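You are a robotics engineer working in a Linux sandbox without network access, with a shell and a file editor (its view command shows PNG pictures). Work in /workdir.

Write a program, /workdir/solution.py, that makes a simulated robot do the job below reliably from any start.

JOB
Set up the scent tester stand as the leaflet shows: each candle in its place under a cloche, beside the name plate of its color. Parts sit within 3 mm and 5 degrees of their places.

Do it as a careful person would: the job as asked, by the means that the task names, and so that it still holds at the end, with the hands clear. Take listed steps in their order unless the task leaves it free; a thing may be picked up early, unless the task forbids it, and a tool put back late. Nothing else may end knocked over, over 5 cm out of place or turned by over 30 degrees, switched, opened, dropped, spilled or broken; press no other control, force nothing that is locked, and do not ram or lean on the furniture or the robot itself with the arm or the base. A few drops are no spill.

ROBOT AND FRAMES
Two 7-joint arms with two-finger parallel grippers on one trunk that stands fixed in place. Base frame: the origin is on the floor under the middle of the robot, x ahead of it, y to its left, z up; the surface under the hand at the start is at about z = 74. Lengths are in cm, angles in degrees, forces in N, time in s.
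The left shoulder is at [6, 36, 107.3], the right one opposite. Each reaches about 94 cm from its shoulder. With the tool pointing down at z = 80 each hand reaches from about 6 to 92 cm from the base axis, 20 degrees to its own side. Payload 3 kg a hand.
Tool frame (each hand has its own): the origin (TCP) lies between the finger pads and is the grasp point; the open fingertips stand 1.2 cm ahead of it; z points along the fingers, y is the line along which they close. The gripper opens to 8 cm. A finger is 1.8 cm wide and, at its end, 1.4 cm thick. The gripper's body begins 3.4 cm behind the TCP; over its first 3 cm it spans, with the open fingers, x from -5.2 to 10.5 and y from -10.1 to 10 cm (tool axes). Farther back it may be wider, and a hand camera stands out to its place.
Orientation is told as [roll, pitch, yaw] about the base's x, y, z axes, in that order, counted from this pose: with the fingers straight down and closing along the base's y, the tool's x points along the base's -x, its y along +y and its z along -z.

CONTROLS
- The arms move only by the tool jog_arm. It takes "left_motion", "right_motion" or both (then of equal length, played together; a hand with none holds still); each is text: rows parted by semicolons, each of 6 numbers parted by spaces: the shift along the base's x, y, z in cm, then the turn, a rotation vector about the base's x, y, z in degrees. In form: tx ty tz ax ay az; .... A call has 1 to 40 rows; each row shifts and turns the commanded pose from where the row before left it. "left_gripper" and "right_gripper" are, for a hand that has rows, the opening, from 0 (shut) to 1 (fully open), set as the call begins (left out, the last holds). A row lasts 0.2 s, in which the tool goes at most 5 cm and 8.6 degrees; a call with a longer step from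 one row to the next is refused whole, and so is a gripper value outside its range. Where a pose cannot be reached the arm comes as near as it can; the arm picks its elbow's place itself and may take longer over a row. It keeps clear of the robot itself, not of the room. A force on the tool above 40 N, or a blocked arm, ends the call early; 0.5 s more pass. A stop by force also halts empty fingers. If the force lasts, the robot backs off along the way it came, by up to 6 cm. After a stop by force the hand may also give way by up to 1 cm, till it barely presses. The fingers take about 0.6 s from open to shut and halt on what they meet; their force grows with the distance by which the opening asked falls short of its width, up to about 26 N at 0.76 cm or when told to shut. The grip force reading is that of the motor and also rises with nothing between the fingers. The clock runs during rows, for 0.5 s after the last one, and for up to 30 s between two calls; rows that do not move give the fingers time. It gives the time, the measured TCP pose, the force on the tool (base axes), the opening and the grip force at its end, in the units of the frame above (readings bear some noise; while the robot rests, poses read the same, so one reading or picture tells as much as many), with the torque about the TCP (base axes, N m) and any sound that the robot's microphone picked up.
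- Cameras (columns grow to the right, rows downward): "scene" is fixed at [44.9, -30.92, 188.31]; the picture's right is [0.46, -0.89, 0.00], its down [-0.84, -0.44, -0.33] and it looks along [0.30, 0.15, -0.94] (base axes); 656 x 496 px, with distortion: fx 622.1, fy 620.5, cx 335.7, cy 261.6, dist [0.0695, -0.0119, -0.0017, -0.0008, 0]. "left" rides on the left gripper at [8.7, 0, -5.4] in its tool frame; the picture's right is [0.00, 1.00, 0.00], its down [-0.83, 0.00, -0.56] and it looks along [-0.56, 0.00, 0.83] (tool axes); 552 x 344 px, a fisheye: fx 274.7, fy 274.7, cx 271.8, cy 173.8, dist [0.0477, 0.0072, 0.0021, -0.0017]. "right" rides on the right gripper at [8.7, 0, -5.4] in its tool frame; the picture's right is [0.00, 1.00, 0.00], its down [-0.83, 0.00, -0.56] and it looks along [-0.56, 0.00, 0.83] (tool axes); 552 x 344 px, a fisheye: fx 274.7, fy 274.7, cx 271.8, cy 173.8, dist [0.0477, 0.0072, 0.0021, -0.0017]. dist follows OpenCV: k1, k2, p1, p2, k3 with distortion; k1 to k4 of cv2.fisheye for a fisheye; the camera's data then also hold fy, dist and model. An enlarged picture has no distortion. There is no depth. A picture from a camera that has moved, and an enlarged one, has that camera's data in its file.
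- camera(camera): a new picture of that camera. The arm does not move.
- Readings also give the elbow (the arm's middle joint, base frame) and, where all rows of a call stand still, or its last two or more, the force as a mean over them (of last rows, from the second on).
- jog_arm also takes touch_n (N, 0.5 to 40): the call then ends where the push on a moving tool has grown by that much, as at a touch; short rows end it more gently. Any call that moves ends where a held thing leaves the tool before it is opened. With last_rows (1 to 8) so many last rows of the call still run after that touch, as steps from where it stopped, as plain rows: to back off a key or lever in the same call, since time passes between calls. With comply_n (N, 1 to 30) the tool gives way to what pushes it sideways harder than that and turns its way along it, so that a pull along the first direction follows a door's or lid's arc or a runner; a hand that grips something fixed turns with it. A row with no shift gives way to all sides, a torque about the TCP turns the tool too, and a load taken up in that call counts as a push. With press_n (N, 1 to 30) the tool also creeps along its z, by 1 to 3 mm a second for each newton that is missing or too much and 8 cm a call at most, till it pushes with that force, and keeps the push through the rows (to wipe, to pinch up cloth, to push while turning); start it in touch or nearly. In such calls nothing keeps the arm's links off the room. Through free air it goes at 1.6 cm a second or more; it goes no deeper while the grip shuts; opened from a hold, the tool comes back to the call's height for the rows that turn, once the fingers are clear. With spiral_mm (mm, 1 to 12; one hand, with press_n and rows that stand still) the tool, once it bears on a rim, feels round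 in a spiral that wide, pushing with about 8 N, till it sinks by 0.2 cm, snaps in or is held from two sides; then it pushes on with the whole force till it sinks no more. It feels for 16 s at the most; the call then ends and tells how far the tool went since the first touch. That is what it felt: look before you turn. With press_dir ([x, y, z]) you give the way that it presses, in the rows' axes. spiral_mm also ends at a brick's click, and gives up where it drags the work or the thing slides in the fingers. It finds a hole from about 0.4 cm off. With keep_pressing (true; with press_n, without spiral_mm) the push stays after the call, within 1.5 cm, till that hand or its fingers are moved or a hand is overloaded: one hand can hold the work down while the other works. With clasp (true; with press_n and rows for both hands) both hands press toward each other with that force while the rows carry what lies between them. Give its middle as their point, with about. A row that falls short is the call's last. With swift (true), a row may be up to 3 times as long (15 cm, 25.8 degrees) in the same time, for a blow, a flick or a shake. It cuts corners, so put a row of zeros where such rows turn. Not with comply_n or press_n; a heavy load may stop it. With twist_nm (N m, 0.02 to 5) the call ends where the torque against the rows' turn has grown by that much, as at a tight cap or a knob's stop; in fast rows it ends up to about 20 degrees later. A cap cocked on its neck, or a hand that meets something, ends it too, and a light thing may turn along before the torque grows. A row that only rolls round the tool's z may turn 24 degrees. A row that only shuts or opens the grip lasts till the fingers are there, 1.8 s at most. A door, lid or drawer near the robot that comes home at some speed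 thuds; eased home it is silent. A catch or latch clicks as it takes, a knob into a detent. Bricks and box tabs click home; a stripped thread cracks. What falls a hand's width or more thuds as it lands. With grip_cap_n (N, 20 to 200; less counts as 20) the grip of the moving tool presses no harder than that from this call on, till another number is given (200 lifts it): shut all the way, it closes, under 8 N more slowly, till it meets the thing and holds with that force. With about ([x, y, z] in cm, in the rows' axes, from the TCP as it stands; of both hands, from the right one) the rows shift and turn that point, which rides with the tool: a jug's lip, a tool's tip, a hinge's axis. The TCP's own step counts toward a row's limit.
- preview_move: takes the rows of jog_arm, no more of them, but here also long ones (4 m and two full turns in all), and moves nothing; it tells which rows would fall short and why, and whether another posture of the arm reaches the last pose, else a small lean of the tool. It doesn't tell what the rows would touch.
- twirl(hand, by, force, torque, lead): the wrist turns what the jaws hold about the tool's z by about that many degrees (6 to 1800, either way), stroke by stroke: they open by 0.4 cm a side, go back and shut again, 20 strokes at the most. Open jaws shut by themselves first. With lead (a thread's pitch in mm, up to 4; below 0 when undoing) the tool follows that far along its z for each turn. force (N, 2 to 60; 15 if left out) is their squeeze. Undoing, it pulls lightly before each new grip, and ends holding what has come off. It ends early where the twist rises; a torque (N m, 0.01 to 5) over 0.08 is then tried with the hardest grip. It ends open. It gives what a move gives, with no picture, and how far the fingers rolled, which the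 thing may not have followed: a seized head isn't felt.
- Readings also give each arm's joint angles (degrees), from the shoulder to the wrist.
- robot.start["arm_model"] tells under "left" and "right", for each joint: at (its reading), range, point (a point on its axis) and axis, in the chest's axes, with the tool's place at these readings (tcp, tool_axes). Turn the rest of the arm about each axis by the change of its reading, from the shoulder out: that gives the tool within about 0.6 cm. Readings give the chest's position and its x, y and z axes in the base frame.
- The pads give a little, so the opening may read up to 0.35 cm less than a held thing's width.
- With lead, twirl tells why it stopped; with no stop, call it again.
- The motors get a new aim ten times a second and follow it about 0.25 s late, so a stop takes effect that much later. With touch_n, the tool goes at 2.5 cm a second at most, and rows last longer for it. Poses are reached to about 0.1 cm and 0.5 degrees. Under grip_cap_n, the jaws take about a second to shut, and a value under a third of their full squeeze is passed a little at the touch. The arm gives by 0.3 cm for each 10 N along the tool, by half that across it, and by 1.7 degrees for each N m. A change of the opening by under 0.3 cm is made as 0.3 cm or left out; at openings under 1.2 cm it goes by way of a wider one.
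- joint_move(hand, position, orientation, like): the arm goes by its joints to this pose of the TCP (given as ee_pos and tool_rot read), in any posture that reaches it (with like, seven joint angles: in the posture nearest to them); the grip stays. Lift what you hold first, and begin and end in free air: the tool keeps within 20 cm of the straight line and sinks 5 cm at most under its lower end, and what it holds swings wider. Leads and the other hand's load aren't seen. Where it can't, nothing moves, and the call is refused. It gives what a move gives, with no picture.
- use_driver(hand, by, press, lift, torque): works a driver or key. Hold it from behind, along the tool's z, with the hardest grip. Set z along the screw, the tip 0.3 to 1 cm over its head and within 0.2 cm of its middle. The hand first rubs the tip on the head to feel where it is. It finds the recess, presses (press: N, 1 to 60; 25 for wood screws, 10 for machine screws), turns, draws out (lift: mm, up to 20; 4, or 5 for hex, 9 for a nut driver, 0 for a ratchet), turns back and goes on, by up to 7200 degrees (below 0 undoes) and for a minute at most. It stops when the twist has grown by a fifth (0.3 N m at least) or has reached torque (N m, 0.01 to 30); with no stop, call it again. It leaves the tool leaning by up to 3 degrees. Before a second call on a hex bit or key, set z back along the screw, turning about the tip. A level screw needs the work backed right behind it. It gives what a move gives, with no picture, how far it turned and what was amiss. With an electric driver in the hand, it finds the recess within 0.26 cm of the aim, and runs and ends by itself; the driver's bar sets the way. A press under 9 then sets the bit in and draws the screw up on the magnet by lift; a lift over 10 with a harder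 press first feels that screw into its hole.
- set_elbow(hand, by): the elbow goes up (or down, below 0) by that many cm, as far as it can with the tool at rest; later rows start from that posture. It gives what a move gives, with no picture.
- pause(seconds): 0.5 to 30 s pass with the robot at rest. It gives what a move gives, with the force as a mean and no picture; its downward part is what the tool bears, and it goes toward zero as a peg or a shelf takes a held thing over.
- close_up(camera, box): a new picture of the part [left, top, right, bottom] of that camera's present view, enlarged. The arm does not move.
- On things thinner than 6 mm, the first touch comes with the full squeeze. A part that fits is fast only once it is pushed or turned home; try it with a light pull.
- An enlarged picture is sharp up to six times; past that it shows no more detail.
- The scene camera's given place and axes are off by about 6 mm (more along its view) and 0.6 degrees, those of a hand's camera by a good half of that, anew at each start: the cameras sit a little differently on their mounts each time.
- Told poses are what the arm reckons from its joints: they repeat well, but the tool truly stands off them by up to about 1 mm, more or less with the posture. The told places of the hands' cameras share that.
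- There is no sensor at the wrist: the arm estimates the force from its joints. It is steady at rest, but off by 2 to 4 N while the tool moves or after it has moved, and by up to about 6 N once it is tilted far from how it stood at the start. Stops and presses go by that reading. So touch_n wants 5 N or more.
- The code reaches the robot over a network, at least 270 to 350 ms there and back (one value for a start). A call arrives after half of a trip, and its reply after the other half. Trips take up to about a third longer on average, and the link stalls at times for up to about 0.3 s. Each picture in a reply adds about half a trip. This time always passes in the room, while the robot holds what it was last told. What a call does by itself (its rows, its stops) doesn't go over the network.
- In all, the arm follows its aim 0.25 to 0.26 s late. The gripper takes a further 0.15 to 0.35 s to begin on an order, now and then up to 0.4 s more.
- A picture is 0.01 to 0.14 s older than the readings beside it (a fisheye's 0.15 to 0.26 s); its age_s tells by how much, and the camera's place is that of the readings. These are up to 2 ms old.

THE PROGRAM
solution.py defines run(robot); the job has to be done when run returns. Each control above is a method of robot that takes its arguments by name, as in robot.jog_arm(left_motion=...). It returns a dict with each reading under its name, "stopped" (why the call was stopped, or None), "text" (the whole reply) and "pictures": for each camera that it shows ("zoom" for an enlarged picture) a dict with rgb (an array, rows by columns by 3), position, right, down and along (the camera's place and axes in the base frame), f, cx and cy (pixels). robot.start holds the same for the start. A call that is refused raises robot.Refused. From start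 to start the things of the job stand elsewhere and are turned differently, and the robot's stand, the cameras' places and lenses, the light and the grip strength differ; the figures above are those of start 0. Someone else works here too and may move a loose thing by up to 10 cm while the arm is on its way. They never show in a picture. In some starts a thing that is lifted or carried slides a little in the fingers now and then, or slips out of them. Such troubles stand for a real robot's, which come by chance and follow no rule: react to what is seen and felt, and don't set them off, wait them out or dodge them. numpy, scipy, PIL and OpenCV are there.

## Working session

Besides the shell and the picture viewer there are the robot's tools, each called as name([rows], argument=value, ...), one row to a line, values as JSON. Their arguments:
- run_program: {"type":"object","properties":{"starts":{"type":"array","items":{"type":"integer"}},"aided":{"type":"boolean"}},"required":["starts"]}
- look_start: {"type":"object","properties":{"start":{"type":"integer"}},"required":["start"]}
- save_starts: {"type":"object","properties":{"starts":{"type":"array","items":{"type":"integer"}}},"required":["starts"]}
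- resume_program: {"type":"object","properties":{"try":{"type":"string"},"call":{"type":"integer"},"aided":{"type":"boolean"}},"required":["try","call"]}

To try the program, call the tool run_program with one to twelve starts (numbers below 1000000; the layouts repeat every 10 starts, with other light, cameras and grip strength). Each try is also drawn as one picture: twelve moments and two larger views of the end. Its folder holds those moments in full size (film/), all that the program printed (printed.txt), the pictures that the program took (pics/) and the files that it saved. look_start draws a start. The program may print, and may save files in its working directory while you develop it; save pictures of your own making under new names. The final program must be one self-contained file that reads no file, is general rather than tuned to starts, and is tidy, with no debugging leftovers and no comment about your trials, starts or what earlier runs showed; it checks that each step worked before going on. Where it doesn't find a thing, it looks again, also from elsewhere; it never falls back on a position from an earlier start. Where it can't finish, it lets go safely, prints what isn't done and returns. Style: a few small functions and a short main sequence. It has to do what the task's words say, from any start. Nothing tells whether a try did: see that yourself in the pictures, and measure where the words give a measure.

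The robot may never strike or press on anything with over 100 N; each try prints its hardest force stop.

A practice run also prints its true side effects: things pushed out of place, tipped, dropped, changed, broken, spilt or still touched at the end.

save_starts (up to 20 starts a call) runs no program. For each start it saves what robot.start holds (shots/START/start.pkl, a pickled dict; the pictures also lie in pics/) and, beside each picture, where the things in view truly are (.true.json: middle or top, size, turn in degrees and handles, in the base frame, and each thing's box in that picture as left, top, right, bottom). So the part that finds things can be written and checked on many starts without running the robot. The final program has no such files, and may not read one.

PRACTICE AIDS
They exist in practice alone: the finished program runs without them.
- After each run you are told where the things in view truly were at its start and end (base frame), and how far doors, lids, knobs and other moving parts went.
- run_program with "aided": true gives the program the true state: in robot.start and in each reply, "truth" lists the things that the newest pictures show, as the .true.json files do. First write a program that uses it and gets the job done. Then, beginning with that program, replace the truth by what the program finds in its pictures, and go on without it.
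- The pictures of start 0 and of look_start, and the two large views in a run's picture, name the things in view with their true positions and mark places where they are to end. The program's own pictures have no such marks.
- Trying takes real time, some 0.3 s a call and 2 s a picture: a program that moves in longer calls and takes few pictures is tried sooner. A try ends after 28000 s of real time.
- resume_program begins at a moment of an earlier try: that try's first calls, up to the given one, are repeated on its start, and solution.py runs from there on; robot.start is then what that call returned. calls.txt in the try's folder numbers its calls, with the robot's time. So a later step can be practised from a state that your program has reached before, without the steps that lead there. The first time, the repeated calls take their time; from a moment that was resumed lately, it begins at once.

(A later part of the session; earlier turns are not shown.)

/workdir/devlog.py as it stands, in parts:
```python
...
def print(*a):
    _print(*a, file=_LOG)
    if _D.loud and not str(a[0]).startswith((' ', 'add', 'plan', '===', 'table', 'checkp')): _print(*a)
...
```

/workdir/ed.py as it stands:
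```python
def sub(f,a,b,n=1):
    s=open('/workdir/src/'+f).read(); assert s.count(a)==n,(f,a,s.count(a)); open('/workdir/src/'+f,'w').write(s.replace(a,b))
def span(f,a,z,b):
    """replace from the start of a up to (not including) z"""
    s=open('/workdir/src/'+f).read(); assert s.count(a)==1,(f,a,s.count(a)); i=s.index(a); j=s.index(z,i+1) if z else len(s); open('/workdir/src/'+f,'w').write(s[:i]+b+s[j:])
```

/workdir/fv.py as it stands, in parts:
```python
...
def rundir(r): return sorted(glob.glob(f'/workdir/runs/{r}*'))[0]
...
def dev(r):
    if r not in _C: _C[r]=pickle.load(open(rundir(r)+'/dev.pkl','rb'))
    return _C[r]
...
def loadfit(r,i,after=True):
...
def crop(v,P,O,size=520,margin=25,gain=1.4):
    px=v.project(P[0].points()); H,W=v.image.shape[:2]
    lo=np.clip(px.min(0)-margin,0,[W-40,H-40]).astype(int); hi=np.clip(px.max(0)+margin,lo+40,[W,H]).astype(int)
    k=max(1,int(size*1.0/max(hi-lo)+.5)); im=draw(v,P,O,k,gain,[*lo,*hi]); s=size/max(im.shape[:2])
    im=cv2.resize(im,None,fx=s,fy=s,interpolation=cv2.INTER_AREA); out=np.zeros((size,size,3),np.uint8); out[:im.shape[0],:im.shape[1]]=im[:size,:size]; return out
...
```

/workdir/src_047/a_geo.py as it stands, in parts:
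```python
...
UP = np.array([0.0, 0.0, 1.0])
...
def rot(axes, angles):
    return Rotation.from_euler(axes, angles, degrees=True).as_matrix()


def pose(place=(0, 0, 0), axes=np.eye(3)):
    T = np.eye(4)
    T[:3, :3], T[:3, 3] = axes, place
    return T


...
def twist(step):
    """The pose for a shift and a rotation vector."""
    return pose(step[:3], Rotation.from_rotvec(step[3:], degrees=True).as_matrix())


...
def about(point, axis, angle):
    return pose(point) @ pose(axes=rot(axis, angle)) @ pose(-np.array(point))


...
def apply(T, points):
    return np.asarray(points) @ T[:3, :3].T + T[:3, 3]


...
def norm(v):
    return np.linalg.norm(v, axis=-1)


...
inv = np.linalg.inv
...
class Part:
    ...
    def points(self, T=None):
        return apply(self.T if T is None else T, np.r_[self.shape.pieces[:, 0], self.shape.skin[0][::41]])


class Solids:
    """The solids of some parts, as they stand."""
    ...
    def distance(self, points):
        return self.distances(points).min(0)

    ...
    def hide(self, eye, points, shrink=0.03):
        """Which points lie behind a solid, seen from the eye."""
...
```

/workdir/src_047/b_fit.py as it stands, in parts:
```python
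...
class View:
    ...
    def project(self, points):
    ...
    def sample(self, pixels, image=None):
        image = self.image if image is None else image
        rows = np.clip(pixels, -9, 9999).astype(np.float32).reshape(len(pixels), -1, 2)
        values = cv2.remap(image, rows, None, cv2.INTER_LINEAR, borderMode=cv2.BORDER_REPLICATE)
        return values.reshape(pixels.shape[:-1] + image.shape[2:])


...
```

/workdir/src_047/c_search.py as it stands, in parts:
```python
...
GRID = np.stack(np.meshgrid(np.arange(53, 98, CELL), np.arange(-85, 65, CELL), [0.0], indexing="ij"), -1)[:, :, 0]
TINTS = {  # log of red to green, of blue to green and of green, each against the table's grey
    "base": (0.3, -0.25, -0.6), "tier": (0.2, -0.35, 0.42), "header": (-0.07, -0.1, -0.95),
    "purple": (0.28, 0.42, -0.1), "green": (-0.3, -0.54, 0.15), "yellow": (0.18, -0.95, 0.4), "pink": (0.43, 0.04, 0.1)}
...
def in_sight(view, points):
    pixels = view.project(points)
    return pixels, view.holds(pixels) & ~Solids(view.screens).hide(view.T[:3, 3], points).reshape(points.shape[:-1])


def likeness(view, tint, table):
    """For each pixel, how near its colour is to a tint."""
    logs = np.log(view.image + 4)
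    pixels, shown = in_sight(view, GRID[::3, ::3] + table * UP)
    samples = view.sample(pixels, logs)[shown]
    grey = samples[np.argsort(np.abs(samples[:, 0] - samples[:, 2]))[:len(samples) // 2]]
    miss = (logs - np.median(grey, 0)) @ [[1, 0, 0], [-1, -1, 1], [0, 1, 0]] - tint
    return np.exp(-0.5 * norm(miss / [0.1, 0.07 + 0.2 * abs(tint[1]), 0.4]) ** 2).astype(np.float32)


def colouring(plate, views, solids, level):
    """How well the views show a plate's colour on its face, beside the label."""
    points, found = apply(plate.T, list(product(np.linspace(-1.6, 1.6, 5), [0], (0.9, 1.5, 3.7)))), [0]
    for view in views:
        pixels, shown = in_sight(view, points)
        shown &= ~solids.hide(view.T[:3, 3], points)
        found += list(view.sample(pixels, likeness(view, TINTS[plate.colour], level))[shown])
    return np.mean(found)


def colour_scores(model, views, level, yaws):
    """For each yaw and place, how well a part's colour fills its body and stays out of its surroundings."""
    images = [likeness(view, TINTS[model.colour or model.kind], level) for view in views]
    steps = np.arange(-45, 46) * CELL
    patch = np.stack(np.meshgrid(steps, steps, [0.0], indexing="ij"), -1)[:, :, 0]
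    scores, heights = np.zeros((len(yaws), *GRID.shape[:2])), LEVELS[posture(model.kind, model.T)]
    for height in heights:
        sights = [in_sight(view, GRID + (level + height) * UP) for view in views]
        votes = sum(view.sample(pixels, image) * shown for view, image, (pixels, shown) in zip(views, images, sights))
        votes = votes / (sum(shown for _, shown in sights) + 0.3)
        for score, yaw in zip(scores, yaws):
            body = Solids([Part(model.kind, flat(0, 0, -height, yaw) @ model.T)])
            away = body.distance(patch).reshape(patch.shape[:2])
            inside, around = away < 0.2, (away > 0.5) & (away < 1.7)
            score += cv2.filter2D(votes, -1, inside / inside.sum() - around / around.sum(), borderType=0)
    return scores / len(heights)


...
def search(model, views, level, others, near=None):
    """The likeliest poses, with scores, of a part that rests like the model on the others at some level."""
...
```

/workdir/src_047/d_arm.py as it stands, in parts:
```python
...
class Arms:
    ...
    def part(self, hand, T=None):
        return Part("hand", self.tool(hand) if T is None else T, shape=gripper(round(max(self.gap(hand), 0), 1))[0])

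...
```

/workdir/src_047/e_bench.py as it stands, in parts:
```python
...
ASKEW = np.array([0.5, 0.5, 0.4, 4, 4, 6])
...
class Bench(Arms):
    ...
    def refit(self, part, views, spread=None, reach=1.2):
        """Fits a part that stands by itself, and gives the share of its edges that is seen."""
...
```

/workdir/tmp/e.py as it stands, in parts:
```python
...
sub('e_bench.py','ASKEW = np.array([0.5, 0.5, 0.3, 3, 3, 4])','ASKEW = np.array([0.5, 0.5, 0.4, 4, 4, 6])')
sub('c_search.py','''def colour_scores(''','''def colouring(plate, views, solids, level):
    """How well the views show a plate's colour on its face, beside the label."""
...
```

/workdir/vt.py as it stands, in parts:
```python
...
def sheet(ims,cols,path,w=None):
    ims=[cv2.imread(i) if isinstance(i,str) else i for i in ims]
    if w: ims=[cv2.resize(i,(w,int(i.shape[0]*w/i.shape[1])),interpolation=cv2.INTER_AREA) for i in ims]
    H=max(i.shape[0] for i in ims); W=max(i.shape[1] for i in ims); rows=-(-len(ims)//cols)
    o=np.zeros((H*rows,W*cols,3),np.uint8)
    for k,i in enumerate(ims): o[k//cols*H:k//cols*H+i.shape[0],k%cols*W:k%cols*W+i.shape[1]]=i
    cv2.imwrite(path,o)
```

```bash
cd /workdir && cat > t25.py <<'EOF'
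from fv import *
CASES=[('044_start261',117),('044_start254',93),('044_start254',114),('036_start230',147),('036_start230',167),('036_start231',128),('033_start211',118),('032_start207',118),('034_start100',154),('034_start101',311),('034_start103',190),('034_start107',158),('035_start223',125),('035_start224',104),('035_start224',341),('035_start226',127),('035_start226',164),('035_start227',91),('035_start227',185),('035_start229',96),('035_start229',381),('035_start223',102)]
def truth_of(r,i):
    import re
    n=dev(r)['fits'][i]['n']
    for l in open(rundir(r)+'/log.txt'):
        m=re.search(r'#(\d+) FOUND .* plate \[(.*?)\].* dT=\[(.*?)\] dyaw=(\S+) tilt=(\d+)',l)
        if m and int(m[1])>=n: return (np.array(m[2].split(),float),np.array(m[3].split(),float),int(m[5]))
if __name__=='__main__':
    ims=[]
    for r,i in CASES[:4]:
        fr,P,V,O,_=loadfit(r,i)
        c={0:(70.4,5.4,78.1),1:(85.4,5.3,76.6),2:(87,6.5,75),3:(85.5,10.4,77)}[len(ims)//4]
        for v in V:
            px=v.project(np.array([c],float))[0].astype(int); im=cv2.copyMakeBorder(v.lens['rgb'][:,:,::-1],60,60,60,60,0)[px[1]:px[1]+120,px[0]:px[0]+120]
            ims.append(np.clip(cv2.resize(im,(300,300),interpolation=cv2.INTER_CUBIC)*1.4,0,255).astype(np.uint8))
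    vt.sheet(ims,4,'/workdir/tmp/a.png')
EOF
python t25.py
```

```text
(no output)
```

View /workdir/tmp/a.png

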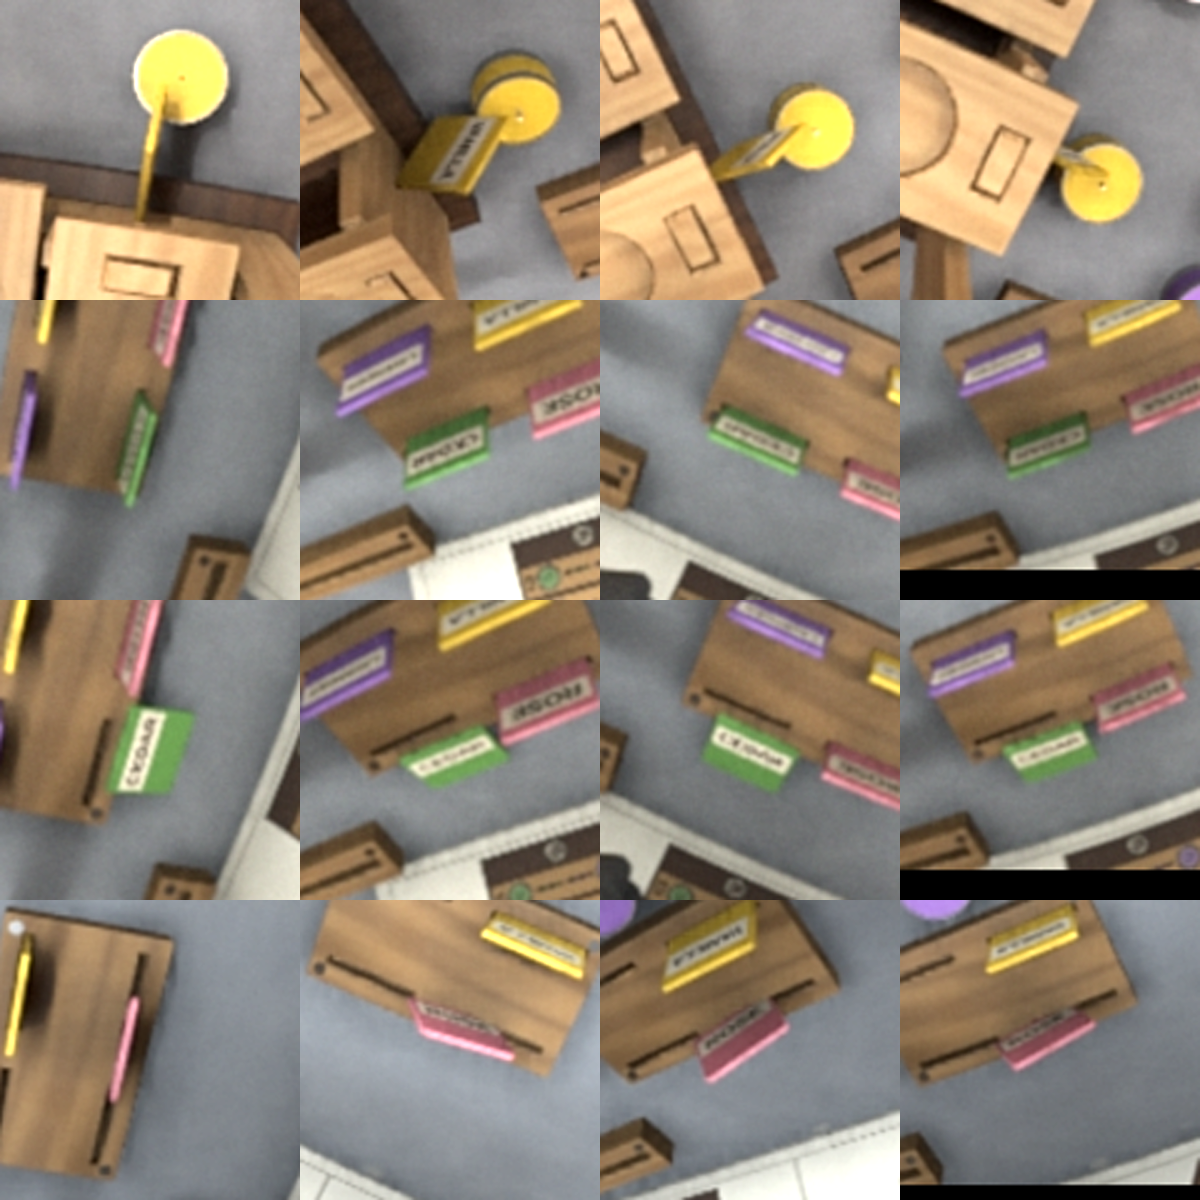

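```bash
cd /workdir && python - <<'EOF'
from ed import *
span('c_search.py','def colouring(','def colour_scores','''class Paint:
    """Where some views show a plate's colour, leaving out what is hidden or is the candle of that colour."""
    SPOTS = np.array([(x, 0, z, 1) for x in np.linspace(-1.8, 1.8, 5) for z in (0.4, 1, 1.6, 3.7)]  # x, y, z, weight
                     + [(x, 0, z, -0.6) for x in (-1.5, 0, 1.5) for z in (-0.6, 2.7, 4.6)]
                     + [(x, 0, z, -0.6) for x in (-2.8, 2.8) for z in (0.5, 2, 3.5)])

    def __init__(self, colour, views, others, level):
        self.sights = [(view, likeness(view, TINTS[colour], level)) for view in views]
        self.solids, self.twins = Solids(others), Solids([others[0], *(p for p in others if p.colour == colour)])
        self.twins.half[0] = 0

    def votes(self, points):
        """For each point, how much of the colour the views show there, and how many views show the point."""
        total = count = 0
        for view, image in self.sights:
            eye, (pixels, shown) = view.T[:3, 3], in_sight(view, points)
            shown &= ~(self.solids.hide(eye, points) | self.twins.hide(eye, 2 * points - eye)).reshape(shown.shape)
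            total, count = total + view.sample(pixels, image) * shown, count + shown
        return total, count

    def scores(self, poses):
        """How well a plate at each of some poses has its colour where it should, and not on its label or round it."""
        total, count = self.votes(np.einsum("nij,kj->nki", poses[:, :3, :3], self.SPOTS[:, :3]) + poses[:, None, :3, 3])
        return total @ self.SPOTS[:, 3] / (count @ (self.SPOTS[:, 3] > 0) + 20)

    def tumbled(self, places):
        """The likeliest poses of a plate that has come to rest in any way, at any of some places."""
        total, count = self.votes(places)
        seeds = places.reshape(-1, 3)[np.argsort(-total / (count + 1), axis=None)[:60]]
        poses, rng = np.array([pose(seed) for seed in seeds]), np.random.default_rng(0)
        for shift, turn in ((0.6, 120), (0.6, 40), (0.4, 20), (0.25, 10), (0.15, 5)):
            steps = rng.normal(size=(len(poses), 24, 6)) * np.repeat([shift, turn], 3)
            tried = np.array([[T, *(T @ LOWER @ twist(step) @ inv(LOWER) for step in some)] for T, some in zip(poses, steps)])
            scores = self.scores(tried.reshape(-1, 4, 4)).reshape(len(poses), -1)
            poses = tried[np.arange(len(poses)), scores.argmax(1)][np.argsort(-scores.max(1))]
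        return poses[:4]


''')
EOF
cat > t26.py <<'EOF'
from t25 import *
import time
LOWER=pose((0,0,1.3))
import dv; dv.LOWER=LOWER
def case(r,i):
    fr,P,V,O,_=loadfit(r,i,False); t=truth_of(r,i)
    if r=='044_start261': tc,tilt=np.array([70.4,5.4,78.1]),56
    elif t: tc,tilt=apply(pose(t[0][:3],rot('xyz',t[0][3:])),[0,0,2])-t[1],t[2]
    else: tc,tilt=None,None
    return P[0],V,O,tc,tilt
def places(near,level):
    g=GRID[::2,::2]; g=g[norm((g-near)[...,:2])<14]
    return g[:,None]+(level+np.arange(.3,14,1.))[:,None]*UP
if __name__=='__main__':
  ims=[]
  for r,i in CASES[int(sys.argv[1]):int(sys.argv[2])]:
    p,V,O,tc,tilt=case(r,i); level=O[0].T[2,3]; t0=time.time(); near=p.T[:3,3].copy()
    Os=[o for o in O if not o.clear and (o.kind=='table' or norm((o.T[:3,3]-near)[:2])<30)]
    paint=Paint(p.colour,V,Os,level); H=paint.tumbled(places(near,level)); t1=time.time()-t0
    b=Bench.__new__(Bench); b.parts=O[1:]; b.table=level; b.stand=[]; out=[]
    for T in H:
      for q in range(1):
        p.T=T; s0=paint.scores(T[None])[0]; sh=b.refit(p,V,ASKEW); sh=b.refit(p,V,ASKEW); c=apply(p.T,[0,0,2])
        out.append((sh*paint.scores(p.T[None])[0],sh,s0,np.nan if tc is None else norm(c-tc),np.degrees(np.arccos(p.T[2,2])),p.T.copy()))
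    out.sort(key=lambda o:-o[0]); print(r,i,p.colour,'tilt',tilt,f'{t1:.0f}s',' | '.join('%.2f sh%.2f s%.2f e%.1f t%.0f'%o[:5] for o in out[:3]))
    p.T=out[0][5]; ims+=[crop(v,[p],O,200,12) for v in (V[0],V[3])]
  vt.sheet(ims,6,'/workdir/tmp/a%s.png'%sys.argv[1])
EOF
export OMP_NUM_THREADS=1 OPENBLAS_NUM_THREADS=1; (python t26.py 0 11 > /tmp/o1 2>&1 & python t26.py 11 22 > /tmp/o2 2>&1; wait); cat /tmp/o1 /tmp/o2
```

```text
044_start261 117 yellow tilt 56 7s 0.07 sh0.57 s0.15 e0.3 t123 | 0.02 sh0.33 s0.17 e0.5 t112 | 0.01 sh0.37 s0.15 e1.5 t112
044_start254 93 green tilt 0 7s 0.09 sh0.52 s0.26 e1.1 t151 | 0.08 sh0.59 s0.29 e1.2 t110 | 0.07 sh0.53 s0.35 e0.8 t150
044_start254 114 green tilt 66 7s 0.26 sh0.49 s0.51 e2.2 t119 | 0.05 sh0.50 s0.54 e1.8 t146 | 0.04 sh0.56 s0.51 e1.6 t101
036_start230 147 pink tilt None 7s 0.15 sh0.50 s0.33 enan t93 | 0.14 sh0.51 s0.34 enan t162 | 0.11 sh0.54 s0.31 enan t37
036_start230 167 pink tilt None 6s 0.54 sh0.74 s0.64 enan t90 | 0.54 sh0.74 s0.65 enan t90 | 0.54 sh0.74 s0.65 enan t90
036_start231 128 yellow tilt 90 7s 0.00 sh0.52 s0.03 e28.6 t148 | 0.00 sh0.26 s0.03 e27.6 t135 | 0.00 sh0.26 s0.03 e28.8 t104
033_start211 118 yellow tilt 84 9s 0.41 sh0.67 s0.57 e0.1 t83 | 0.41 sh0.67 s0.58 e0.1 t84 | 0.41 sh0.67 s0.58 e0.1 t84
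032_start207 118 yellow tilt 0 7s 0.12 sh0.58 s0.33 e1.3 t156 | 0.11 sh0.42 s0.35 e1.6 t30 | 0.10 sh0.44 s0.34 e1.7 t152
034_start100 154 yellow tilt 90 6s 0.51 sh0.75 s0.67 e0.2 t107 | 0.51 sh0.75 s0.67 e0.2 t106 | -0.00 sh0.30 s0.62 e1.5 t146
034_start101 311 yellow tilt 90 6s 0.58 sh0.79 s0.64 e0.1 t90 | 0.58 sh0.79 s0.62 e0.1 t90 | 0.58 sh0.79 s0.62 e0.1 t90
034_start103 190 yellow tilt 150 6s 0.13 sh0.55 s0.24 e0.9 t90 | 0.13 sh0.60 s0.25 e0.6 t166 | 0.12 sh0.59 s0.27 e0.4 t93
034_start107 158 yellow tilt 0 6s 0.13 sh0.51 s0.27 e0.4 t167 | 0.13 sh0.52 s0.23 e0.5 t166 | 0.09 sh0.49 s0.22 e1.0 t153
035_start223 125 purple tilt 90 7s 0.46 sh0.67 s0.65 e0.2 t91 | 0.00 sh0.47 s0.62 e0.4 t165 | -0.00 sh0.49 s0.63 e0.9 t163
035_start224 104 purple tilt 31 7s 0.38 sh0.65 s0.50 e0.2 t32 | 0.38 sh0.65 s0.50 e0.2 t32 | 0.01 sh0.45 s0.49 e1.5 t152
035_start224 341 pink tilt None 7s 0.39 sh0.66 s0.56 enan t91 | 0.39 sh0.65 s0.58 enan t92 | 0.37 sh0.75 s0.54 enan t122
035_start226 127 pink tilt 112 7s 0.48 sh0.73 s0.67 e4.9 t113 | 0.47 sh0.72 s0.64 e4.9 t115 | 0.28 sh0.53 s0.64 e6.8 t93
035_start226 164 yellow tilt 112 7s 0.54 sh0.79 s0.67 e0.1 t113 | 0.38 sh0.58 s0.67 e1.9 t98 | 0.25 sh0.46 s0.64 e2.0 t79
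035_start227 91 green tilt 90 7s 0.12 sh0.38 s0.45 e1.6 t131 | 0.08 sh0.33 s0.42 e1.6 t72 | 0.08 sh0.31 s0.42 e2.0 t135
035_start227 185 yellow tilt 90 7s 0.49 sh0.72 s0.68 e0.3 t85 | 0.46 sh0.70 s0.64 e1.9 t124 | 0.44 sh0.67 s0.64 e1.8 t127
035_start229 96 green tilt 113 8s 0.39 sh0.77 s0.54 e2.0 t104 | 0.24 sh0.49 s0.57 e0.3 t116 | 0.21 sh0.43 s0.54 e1.6 t150
035_start229 381 purple tilt 90 7s 0.54 sh0.75 s0.65 e0.1 t91 | 0.54 sh0.75 s0.69 e0.1 t91 | 0.24 sh0.44 s0.67 e2.0 t91
035_start223 102 green tilt 8 7s 0.10 sh0.54 s0.26 e1.1 t36 | 0.05 sh0.49 s0.32 e1.7 t38 | 0.02 sh0.38 s0.32 e2.4 t33
```

```bash
cd /workdir && python - <<'EOF'
from ed import *
span('c_search.py','class Paint:','def colour_scores','''class Paint:
    """Where some views show a plate's colour, leaving out what is hidden or is the candle of that colour."""
    SPOTS = np.array([(x, 0, z, 1) for x in np.linspace(-1.8, 1.8, 5) for z in (0.4, 1, 1.6, 3.7)]  # x, y, z, weight
                     + [(x, 0, z, -0.6) for x in (-1.5, 0, 1.5) for z in (-0.6, 2.7, 4.6)]
                     + [(x, 0, z, -0.6) for x in (-2.8, 2.8) for z in (0.5, 2, 3.5)])

    def __init__(self, colour, views, others, level):
        self.sights = [(view, likeness(view, TINTS[colour], level)) for view in views]
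        self.solids, self.twins = Solids(others), [Solids([part]) for part in others if part.colour == colour]

    def votes(self, points):
        """For each point, how much of the colour the views show there, and how many views show the point."""
        total = count = 0
        for view, image in self.sights:
            eye, (pixels, shown) = view.T[:3, 3], in_sight(view, points)
            for solids, ends in [(self.solids, points)] + [(twin, 2 * points - eye) for twin in self.twins]:
                shown &= ~solids.hide(eye, ends).reshape(shown.shape)
            total, count = total + view.sample(pixels, image) * shown, count + shown
        return np.array([total, count])

    def scores(self, poses, votes=None):
        """How well a plate at each of some poses has its colour where it should, and not on its label or round it."""
        spots = self.SPOTS[:, :3] @ poses[:, :3, :3].transpose(0, 2, 1) + poses[:, None, :3, 3]
        total, count = (votes or self.votes)(spots)
        return total @ self.SPOTS[:, 3] / (count @ (self.SPOTS[:, 3] > 0) + 20)

    def tumbled(self, places):
        """The likeliest poses of a plate that has come to rest in any way, at any of some places."""
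        total, count = self.votes(places)
        best = places.reshape(-1, 3)[np.argsort(-total / (count + 1), axis=None)[:25]]
        corner = best[(norm(best - best[:, None]) < 2.5).sum(1).argmax()] - 5
        cube = self.votes(corner + 0.25 * np.indices((41, 41, 41)).transpose(1, 2, 3, 0))

        def votes(points):
            return cube[:, *np.clip(np.rint((points - corner) / 0.25).astype(int), 0, 40).transpose(2, 0, 1)]

        rng, poses = np.random.default_rng(0), pose(corner + 5 - 2 * UP)[None]
        for kept, tries, shift, turn in ((600, 30000, 1, 150), (200, 40, 0.4, 15), (60, 40, 0.2, 8), (60, 80, 0.1, 4)):
            steps = np.tile(np.eye(4), (tries, 1, 1))
            steps[1:, :3, :3] = Rotation.from_rotvec(rng.normal(0, turn, (tries - 1, 3)), degrees=True).as_matrix()
            steps[1:, :3, 3] = rng.normal(0, shift, (tries - 1, 3)) + 2 * (UP - steps[1:, :3, 2])
            tried = poses[:, None] @ steps
            scores = self.scores(tried.reshape(-1, 4, 4), votes).reshape(-1, 1 if len(poses) == 1 else tries)
            poses = tried.reshape(len(scores), -1, 4, 4)[np.arange(len(scores)), scores.argmax(1)]
            poses = poses[np.argsort(-scores.max(1))[:kept]]
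        found = []
        for T in poses:
            if all(T[:3, 2] @ other[:3, 2] < 0.95 or abs(T[:3, 1] @ other[:3, 1]) < 0.95 for other in found):
                found.append(T)
        return found[:6]


''')
EOF
python -V; sed -i 's/(36_start231.,128)/XX/' t26.py; sed -i "s/near=p.T\[:3,3\].copy()/near=p.T[:3,3].copy() if tc is None else tc+[3,-4,0]/" t26.py
export OMP_NUM_THREADS=1 OPENBLAS_NUM_THREADS=1; (python t26.py 0 11 > /tmp/o1 2>&1 & python t26.py 11 22 > /tmp/o2 2>&1; wait); cat /tmp/o1 /tmp/o2
```

```text
Python 3.13.15
044_start261 117 yellow tilt 56 3s 0.07 sh0.57 s0.14 e0.2 t124 | 0.04 sh0.36 s0.13 e2.4 t80 | 0.03 sh0.37 s0.14 e1.1 t108
044_start254 93 green tilt 0 2s 0.09 sh0.52 s0.28 e1.8 t34 | 0.08 sh0.53 s0.29 e0.9 t150 | 0.07 sh0.49 s0.33 e0.9 t150
044_start254 114 green tilt 66 2s 0.28 sh0.53 s0.55 e2.3 t119 | 0.26 sh0.49 s0.61 e2.2 t119 | 0.10 sh0.54 s0.55 e1.7 t160
036_start230 147 pink tilt None 2s 0.20 sh0.52 s0.40 enan t144 | 0.17 sh0.54 s0.36 enan t149 | 0.16 sh0.58 s0.34 enan t157
036_start230 167 pink tilt None 2s 0.54 sh0.74 s0.72 enan t90 | 0.54 sh0.74 s0.65 enan t90 | 0.54 sh0.74 s0.67 enan t90
036_start231 128 yellow tilt 90 2s 0.51 sh0.73 s0.68 e0.1 t89 | 0.50 sh0.72 s0.68 e0.1 t89 | 0.37 sh0.81 s0.63 e2.1 t106
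033_start211 118 yellow tilt 84 3s 0.41 sh0.67 s0.60 e0.1 t84 | 0.41 sh0.67 s0.62 e0.1 t83 | 0.41 sh0.67 s0.57 e0.1 t84
032_start207 118 yellow tilt 0 2s 0.17 sh0.47 s0.37 e0.9 t153 | 0.16 sh0.53 s0.35 e0.9 t153 | 0.15 sh0.52 s0.41 e0.9 t153
034_start100 154 yellow tilt 90 2s 0.56 sh0.79 s0.69 e0.2 t90 | 0.56 sh0.79 s0.69 e0.2 t90 | 0.55 sh0.78 s0.67 e0.2 t92
034_start101 311 yellow tilt 90 2s 0.58 sh0.79 s0.66 e0.1 t90 | 0.58 sh0.79 s0.67 e0.1 t90 | 0.58 sh0.79 s0.71 e0.1 t90
034_start103 190 yellow tilt 150 2s 0.14 sh0.60 s0.25 e0.8 t105 | 0.12 sh0.54 s0.29 e0.6 t168 | 0.11 sh0.59 s0.28 e0.4 t88
034_start107 158 yellow tilt 0 2s 0.13 sh0.51 s0.28 e0.4 t167 | 0.12 sh0.46 s0.25 e0.6 t161 | 0.09 sh0.52 s0.27 e0.5 t12
035_start223 125 purple tilt 90 2s 0.50 sh0.82 s0.70 e2.0 t104 | 0.48 sh0.69 s0.67 e0.2 t89 | 0.48 sh0.68 s0.67 e0.2 t97
035_start224 104 purple tilt 31 2s 0.38 sh0.65 s0.55 e0.2 t32 | 0.38 sh0.65 s0.60 e0.2 t32 | 0.38 sh0.65 s0.53 e0.2 t32
035_start224 341 pink tilt None 2s 0.40 sh0.68 s0.57 enan t91 | 0.39 sh0.66 s0.64 enan t91 | 0.39 sh0.66 s0.58 enan t91
035_start226 127 pink tilt 112 2s 0.49 sh0.75 s0.68 e4.8 t89 | 0.47 sh0.71 s0.66 e4.9 t106 | 0.47 sh0.71 s0.67 e4.9 t108
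035_start226 164 yellow tilt 112 2s 0.54 sh0.79 s0.68 e0.1 t113 | 0.54 sh0.79 s0.68 e0.1 t113 | 0.40 sh0.62 s0.67 e1.9 t100
035_start227 91 green tilt 90 3s 0.35 sh0.65 s0.52 e0.1 t89 | 0.29 sh0.62 s0.50 e1.9 t122 | 0.20 sh0.48 s0.48 e1.9 t98
035_start227 185 yellow tilt 90 2s 0.49 sh0.73 s0.68 e0.3 t85 | 0.49 sh0.72 s0.68 e0.3 t85 | 0.48 sh0.71 s0.65 e0.3 t86
035_start229 96 green tilt 113 2s 0.39 sh0.77 s0.48 e2.0 t104 | 0.29 sh0.57 s0.57 e2.0 t150 | 0.24 sh0.50 s0.56 e0.3 t116
035_start229 381 purple tilt 90 2s 0.54 sh0.75 s0.65 e0.1 t91 | 0.54 sh0.75 s0.72 e0.1 t91 | 0.54 sh0.75 s0.65 e0.1 t91
035_start223 102 green tilt 8 2s 0.11 sh0.56 s0.41 e0.9 t152 | 0.10 sh0.47 s0.32 e1.3 t57 | 0.09 sh0.54 s0.36 e0.9 t149
```

```bash
cd /workdir && python - <<'EOF'
from ed import *
sub('c_search.py','def likeness(view, tint, table):','def likeness(view, tint, table, shade=0.4):')
sub('c_search.py','abs(tint[1]), 0.4])','abs(tint[1]), shade])')
sub('c_search.py','likeness(view, TINTS[colour], level))','likeness(view, TINTS[colour], level, shade=0.9))')
sub('c_search.py','''        total = count = 0
''','''        total, count = 0, len(self.sights) * (self.solids.distance(points) < -0.2).reshape(points.shape[:-1])
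''')
sub('c_search.py','''        return found[:6]
''','''        return [T @ about((0, 0, 2), "y", turn) for T in found[:4] for turn in (0, 180)]
''')
EOF
export OMP_NUM_THREADS=1 OPENBLAS_NUM_THREADS=1; (python t26.py 0 11 > /tmp/o1 2>&1 & python t26.py 11 22 > /tmp/o2 2>&1; wait); cat /tmp/o1 /tmp/o2
```

```text
044_start261 117 yellow tilt 56 3s 0.18 sh0.59 s0.30 e0.2 t56 | 0.18 sh0.58 s0.24 e0.2 t57 | 0.17 sh0.56 s0.22 e0.1 t53
044_start254 93 green tilt 0 2s 0.12 sh0.58 s0.15 e1.0 t34 | 0.10 sh0.60 s0.20 e0.9 t28 | 0.09 sh0.52 s0.38 e0.8 t151
044_start254 114 green tilt 66 2s 0.24 sh0.50 s0.56 e0.7 t83 | 0.23 sh0.50 s0.54 e0.7 t83 | 0.19 sh0.46 s0.50 e0.7 t97
036_start230 147 pink tilt None 2s 0.21 sh0.59 s0.44 enan t157 | 0.20 sh0.54 s0.41 enan t149 | 0.18 sh0.55 s0.27 enan t23
036_start230 167 pink tilt None 2s 0.56 sh0.74 s0.69 enan t90 | 0.56 sh0.74 s0.75 enan t90 | 0.56 sh0.74 s0.68 enan t90
036_start231 128 yellow tilt 90 3s 0.53 sh0.73 s0.73 e0.1 t89 | 0.13 sh0.81 s0.60 e2.0 t116 | 0.06 sh0.77 s0.13 e1.1 t60
033_start211 118 yellow tilt 84 3s 0.46 sh0.68 s0.66 e0.1 t83 | 0.45 sh0.67 s0.67 e0.1 t84 | 0.39 sh0.61 s0.64 e0.3 t93
032_start207 118 yellow tilt 0 2s 0.22 sh0.59 s0.20 e0.2 t3 | 0.18 sh0.54 s0.44 e0.5 t159 | 0.16 sh0.53 s0.38 e0.9 t153
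034_start100 154 yellow tilt 90 2s 0.56 sh0.79 s0.59 e0.2 t90 | 0.56 sh0.79 s0.62 e0.2 t90 | 0.56 sh0.79 s0.65 e0.2 t90
034_start101 311 yellow tilt 90 2s 0.59 sh0.79 s0.67 e0.1 t90 | 0.59 sh0.79 s0.67 e0.1 t90 | 0.59 sh0.79 s0.72 e0.1 t90
034_start103 190 yellow tilt 150 2s 0.19 sh0.54 s0.32 e0.5 t163 | 0.15 sh0.61 s0.25 e0.7 t13 | 0.15 sh0.59 s0.30 e0.3 t86
034_start107 158 yellow tilt 0 2s 0.17 sh0.61 s0.17 e0.0 t0 | 0.16 sh0.61 s0.28 e0.0 t0 | 0.16 sh0.61 s0.13 e0.0 t0
035_start223 125 purple tilt 90 3s 0.50 sh0.69 s0.66 e0.2 t88 | 0.50 sh0.69 s0.69 e0.2 t89 | 0.49 sh0.69 s0.68 e0.2 t89
035_start224 104 purple tilt 31 3s 0.43 sh0.65 s0.61 e0.2 t32 | 0.43 sh0.65 s0.68 e0.2 t32 | 0.31 sh0.47 s0.57 e0.3 t40
035_start224 341 pink tilt None 2s 0.41 sh0.68 s0.60 enan t91 | 0.40 sh0.66 s0.66 enan t91 | 0.40 sh0.66 s0.60 enan t91
035_start226 127 pink tilt 112 3s 0.51 sh0.76 s0.67 e4.8 t88 | 0.51 sh0.75 s0.58 e4.8 t89 | 0.38 sh0.71 s0.67 e4.9 t106
035_start226 164 yellow tilt 112 3s 0.55 sh0.79 s0.66 e0.1 t113 | 0.55 sh0.79 s0.66 e0.1 t113 | 0.37 sh0.67 s0.67 e1.9 t90
035_start227 91 green tilt 90 3s 0.39 sh0.65 s0.58 e0.1 t89 | 0.39 sh0.65 s0.54 e0.1 t89 | 0.21 sh0.56 s0.30 e0.3 t109
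035_start227 185 yellow tilt 90 2s 0.58 sh0.82 s0.70 e1.9 t115 | 0.51 sh0.73 s0.70 e0.3 t85 | 0.50 sh0.71 s0.55 e0.3 t85
035_start229 96 green tilt 113 2s 0.26 sh0.50 s0.01 e0.3 t116 | 0.20 sh0.42 s0.52 e2.0 t68 | 0.02 sh0.46 s0.53 e0.6 t149
035_start229 381 purple tilt 90 2s 0.56 sh0.75 s0.67 e0.1 t91 | 0.56 sh0.75 s0.74 e0.1 t91 | 0.56 sh0.75 s0.71 e0.1 t91
035_start223 102 green tilt 8 3s 0.26 sh0.56 s0.43 e0.2 t13 | 0.03 sh0.52 s0.43 e0.6 t28 | 0.02 sh0.45 s0.11 e1.1 t37
```

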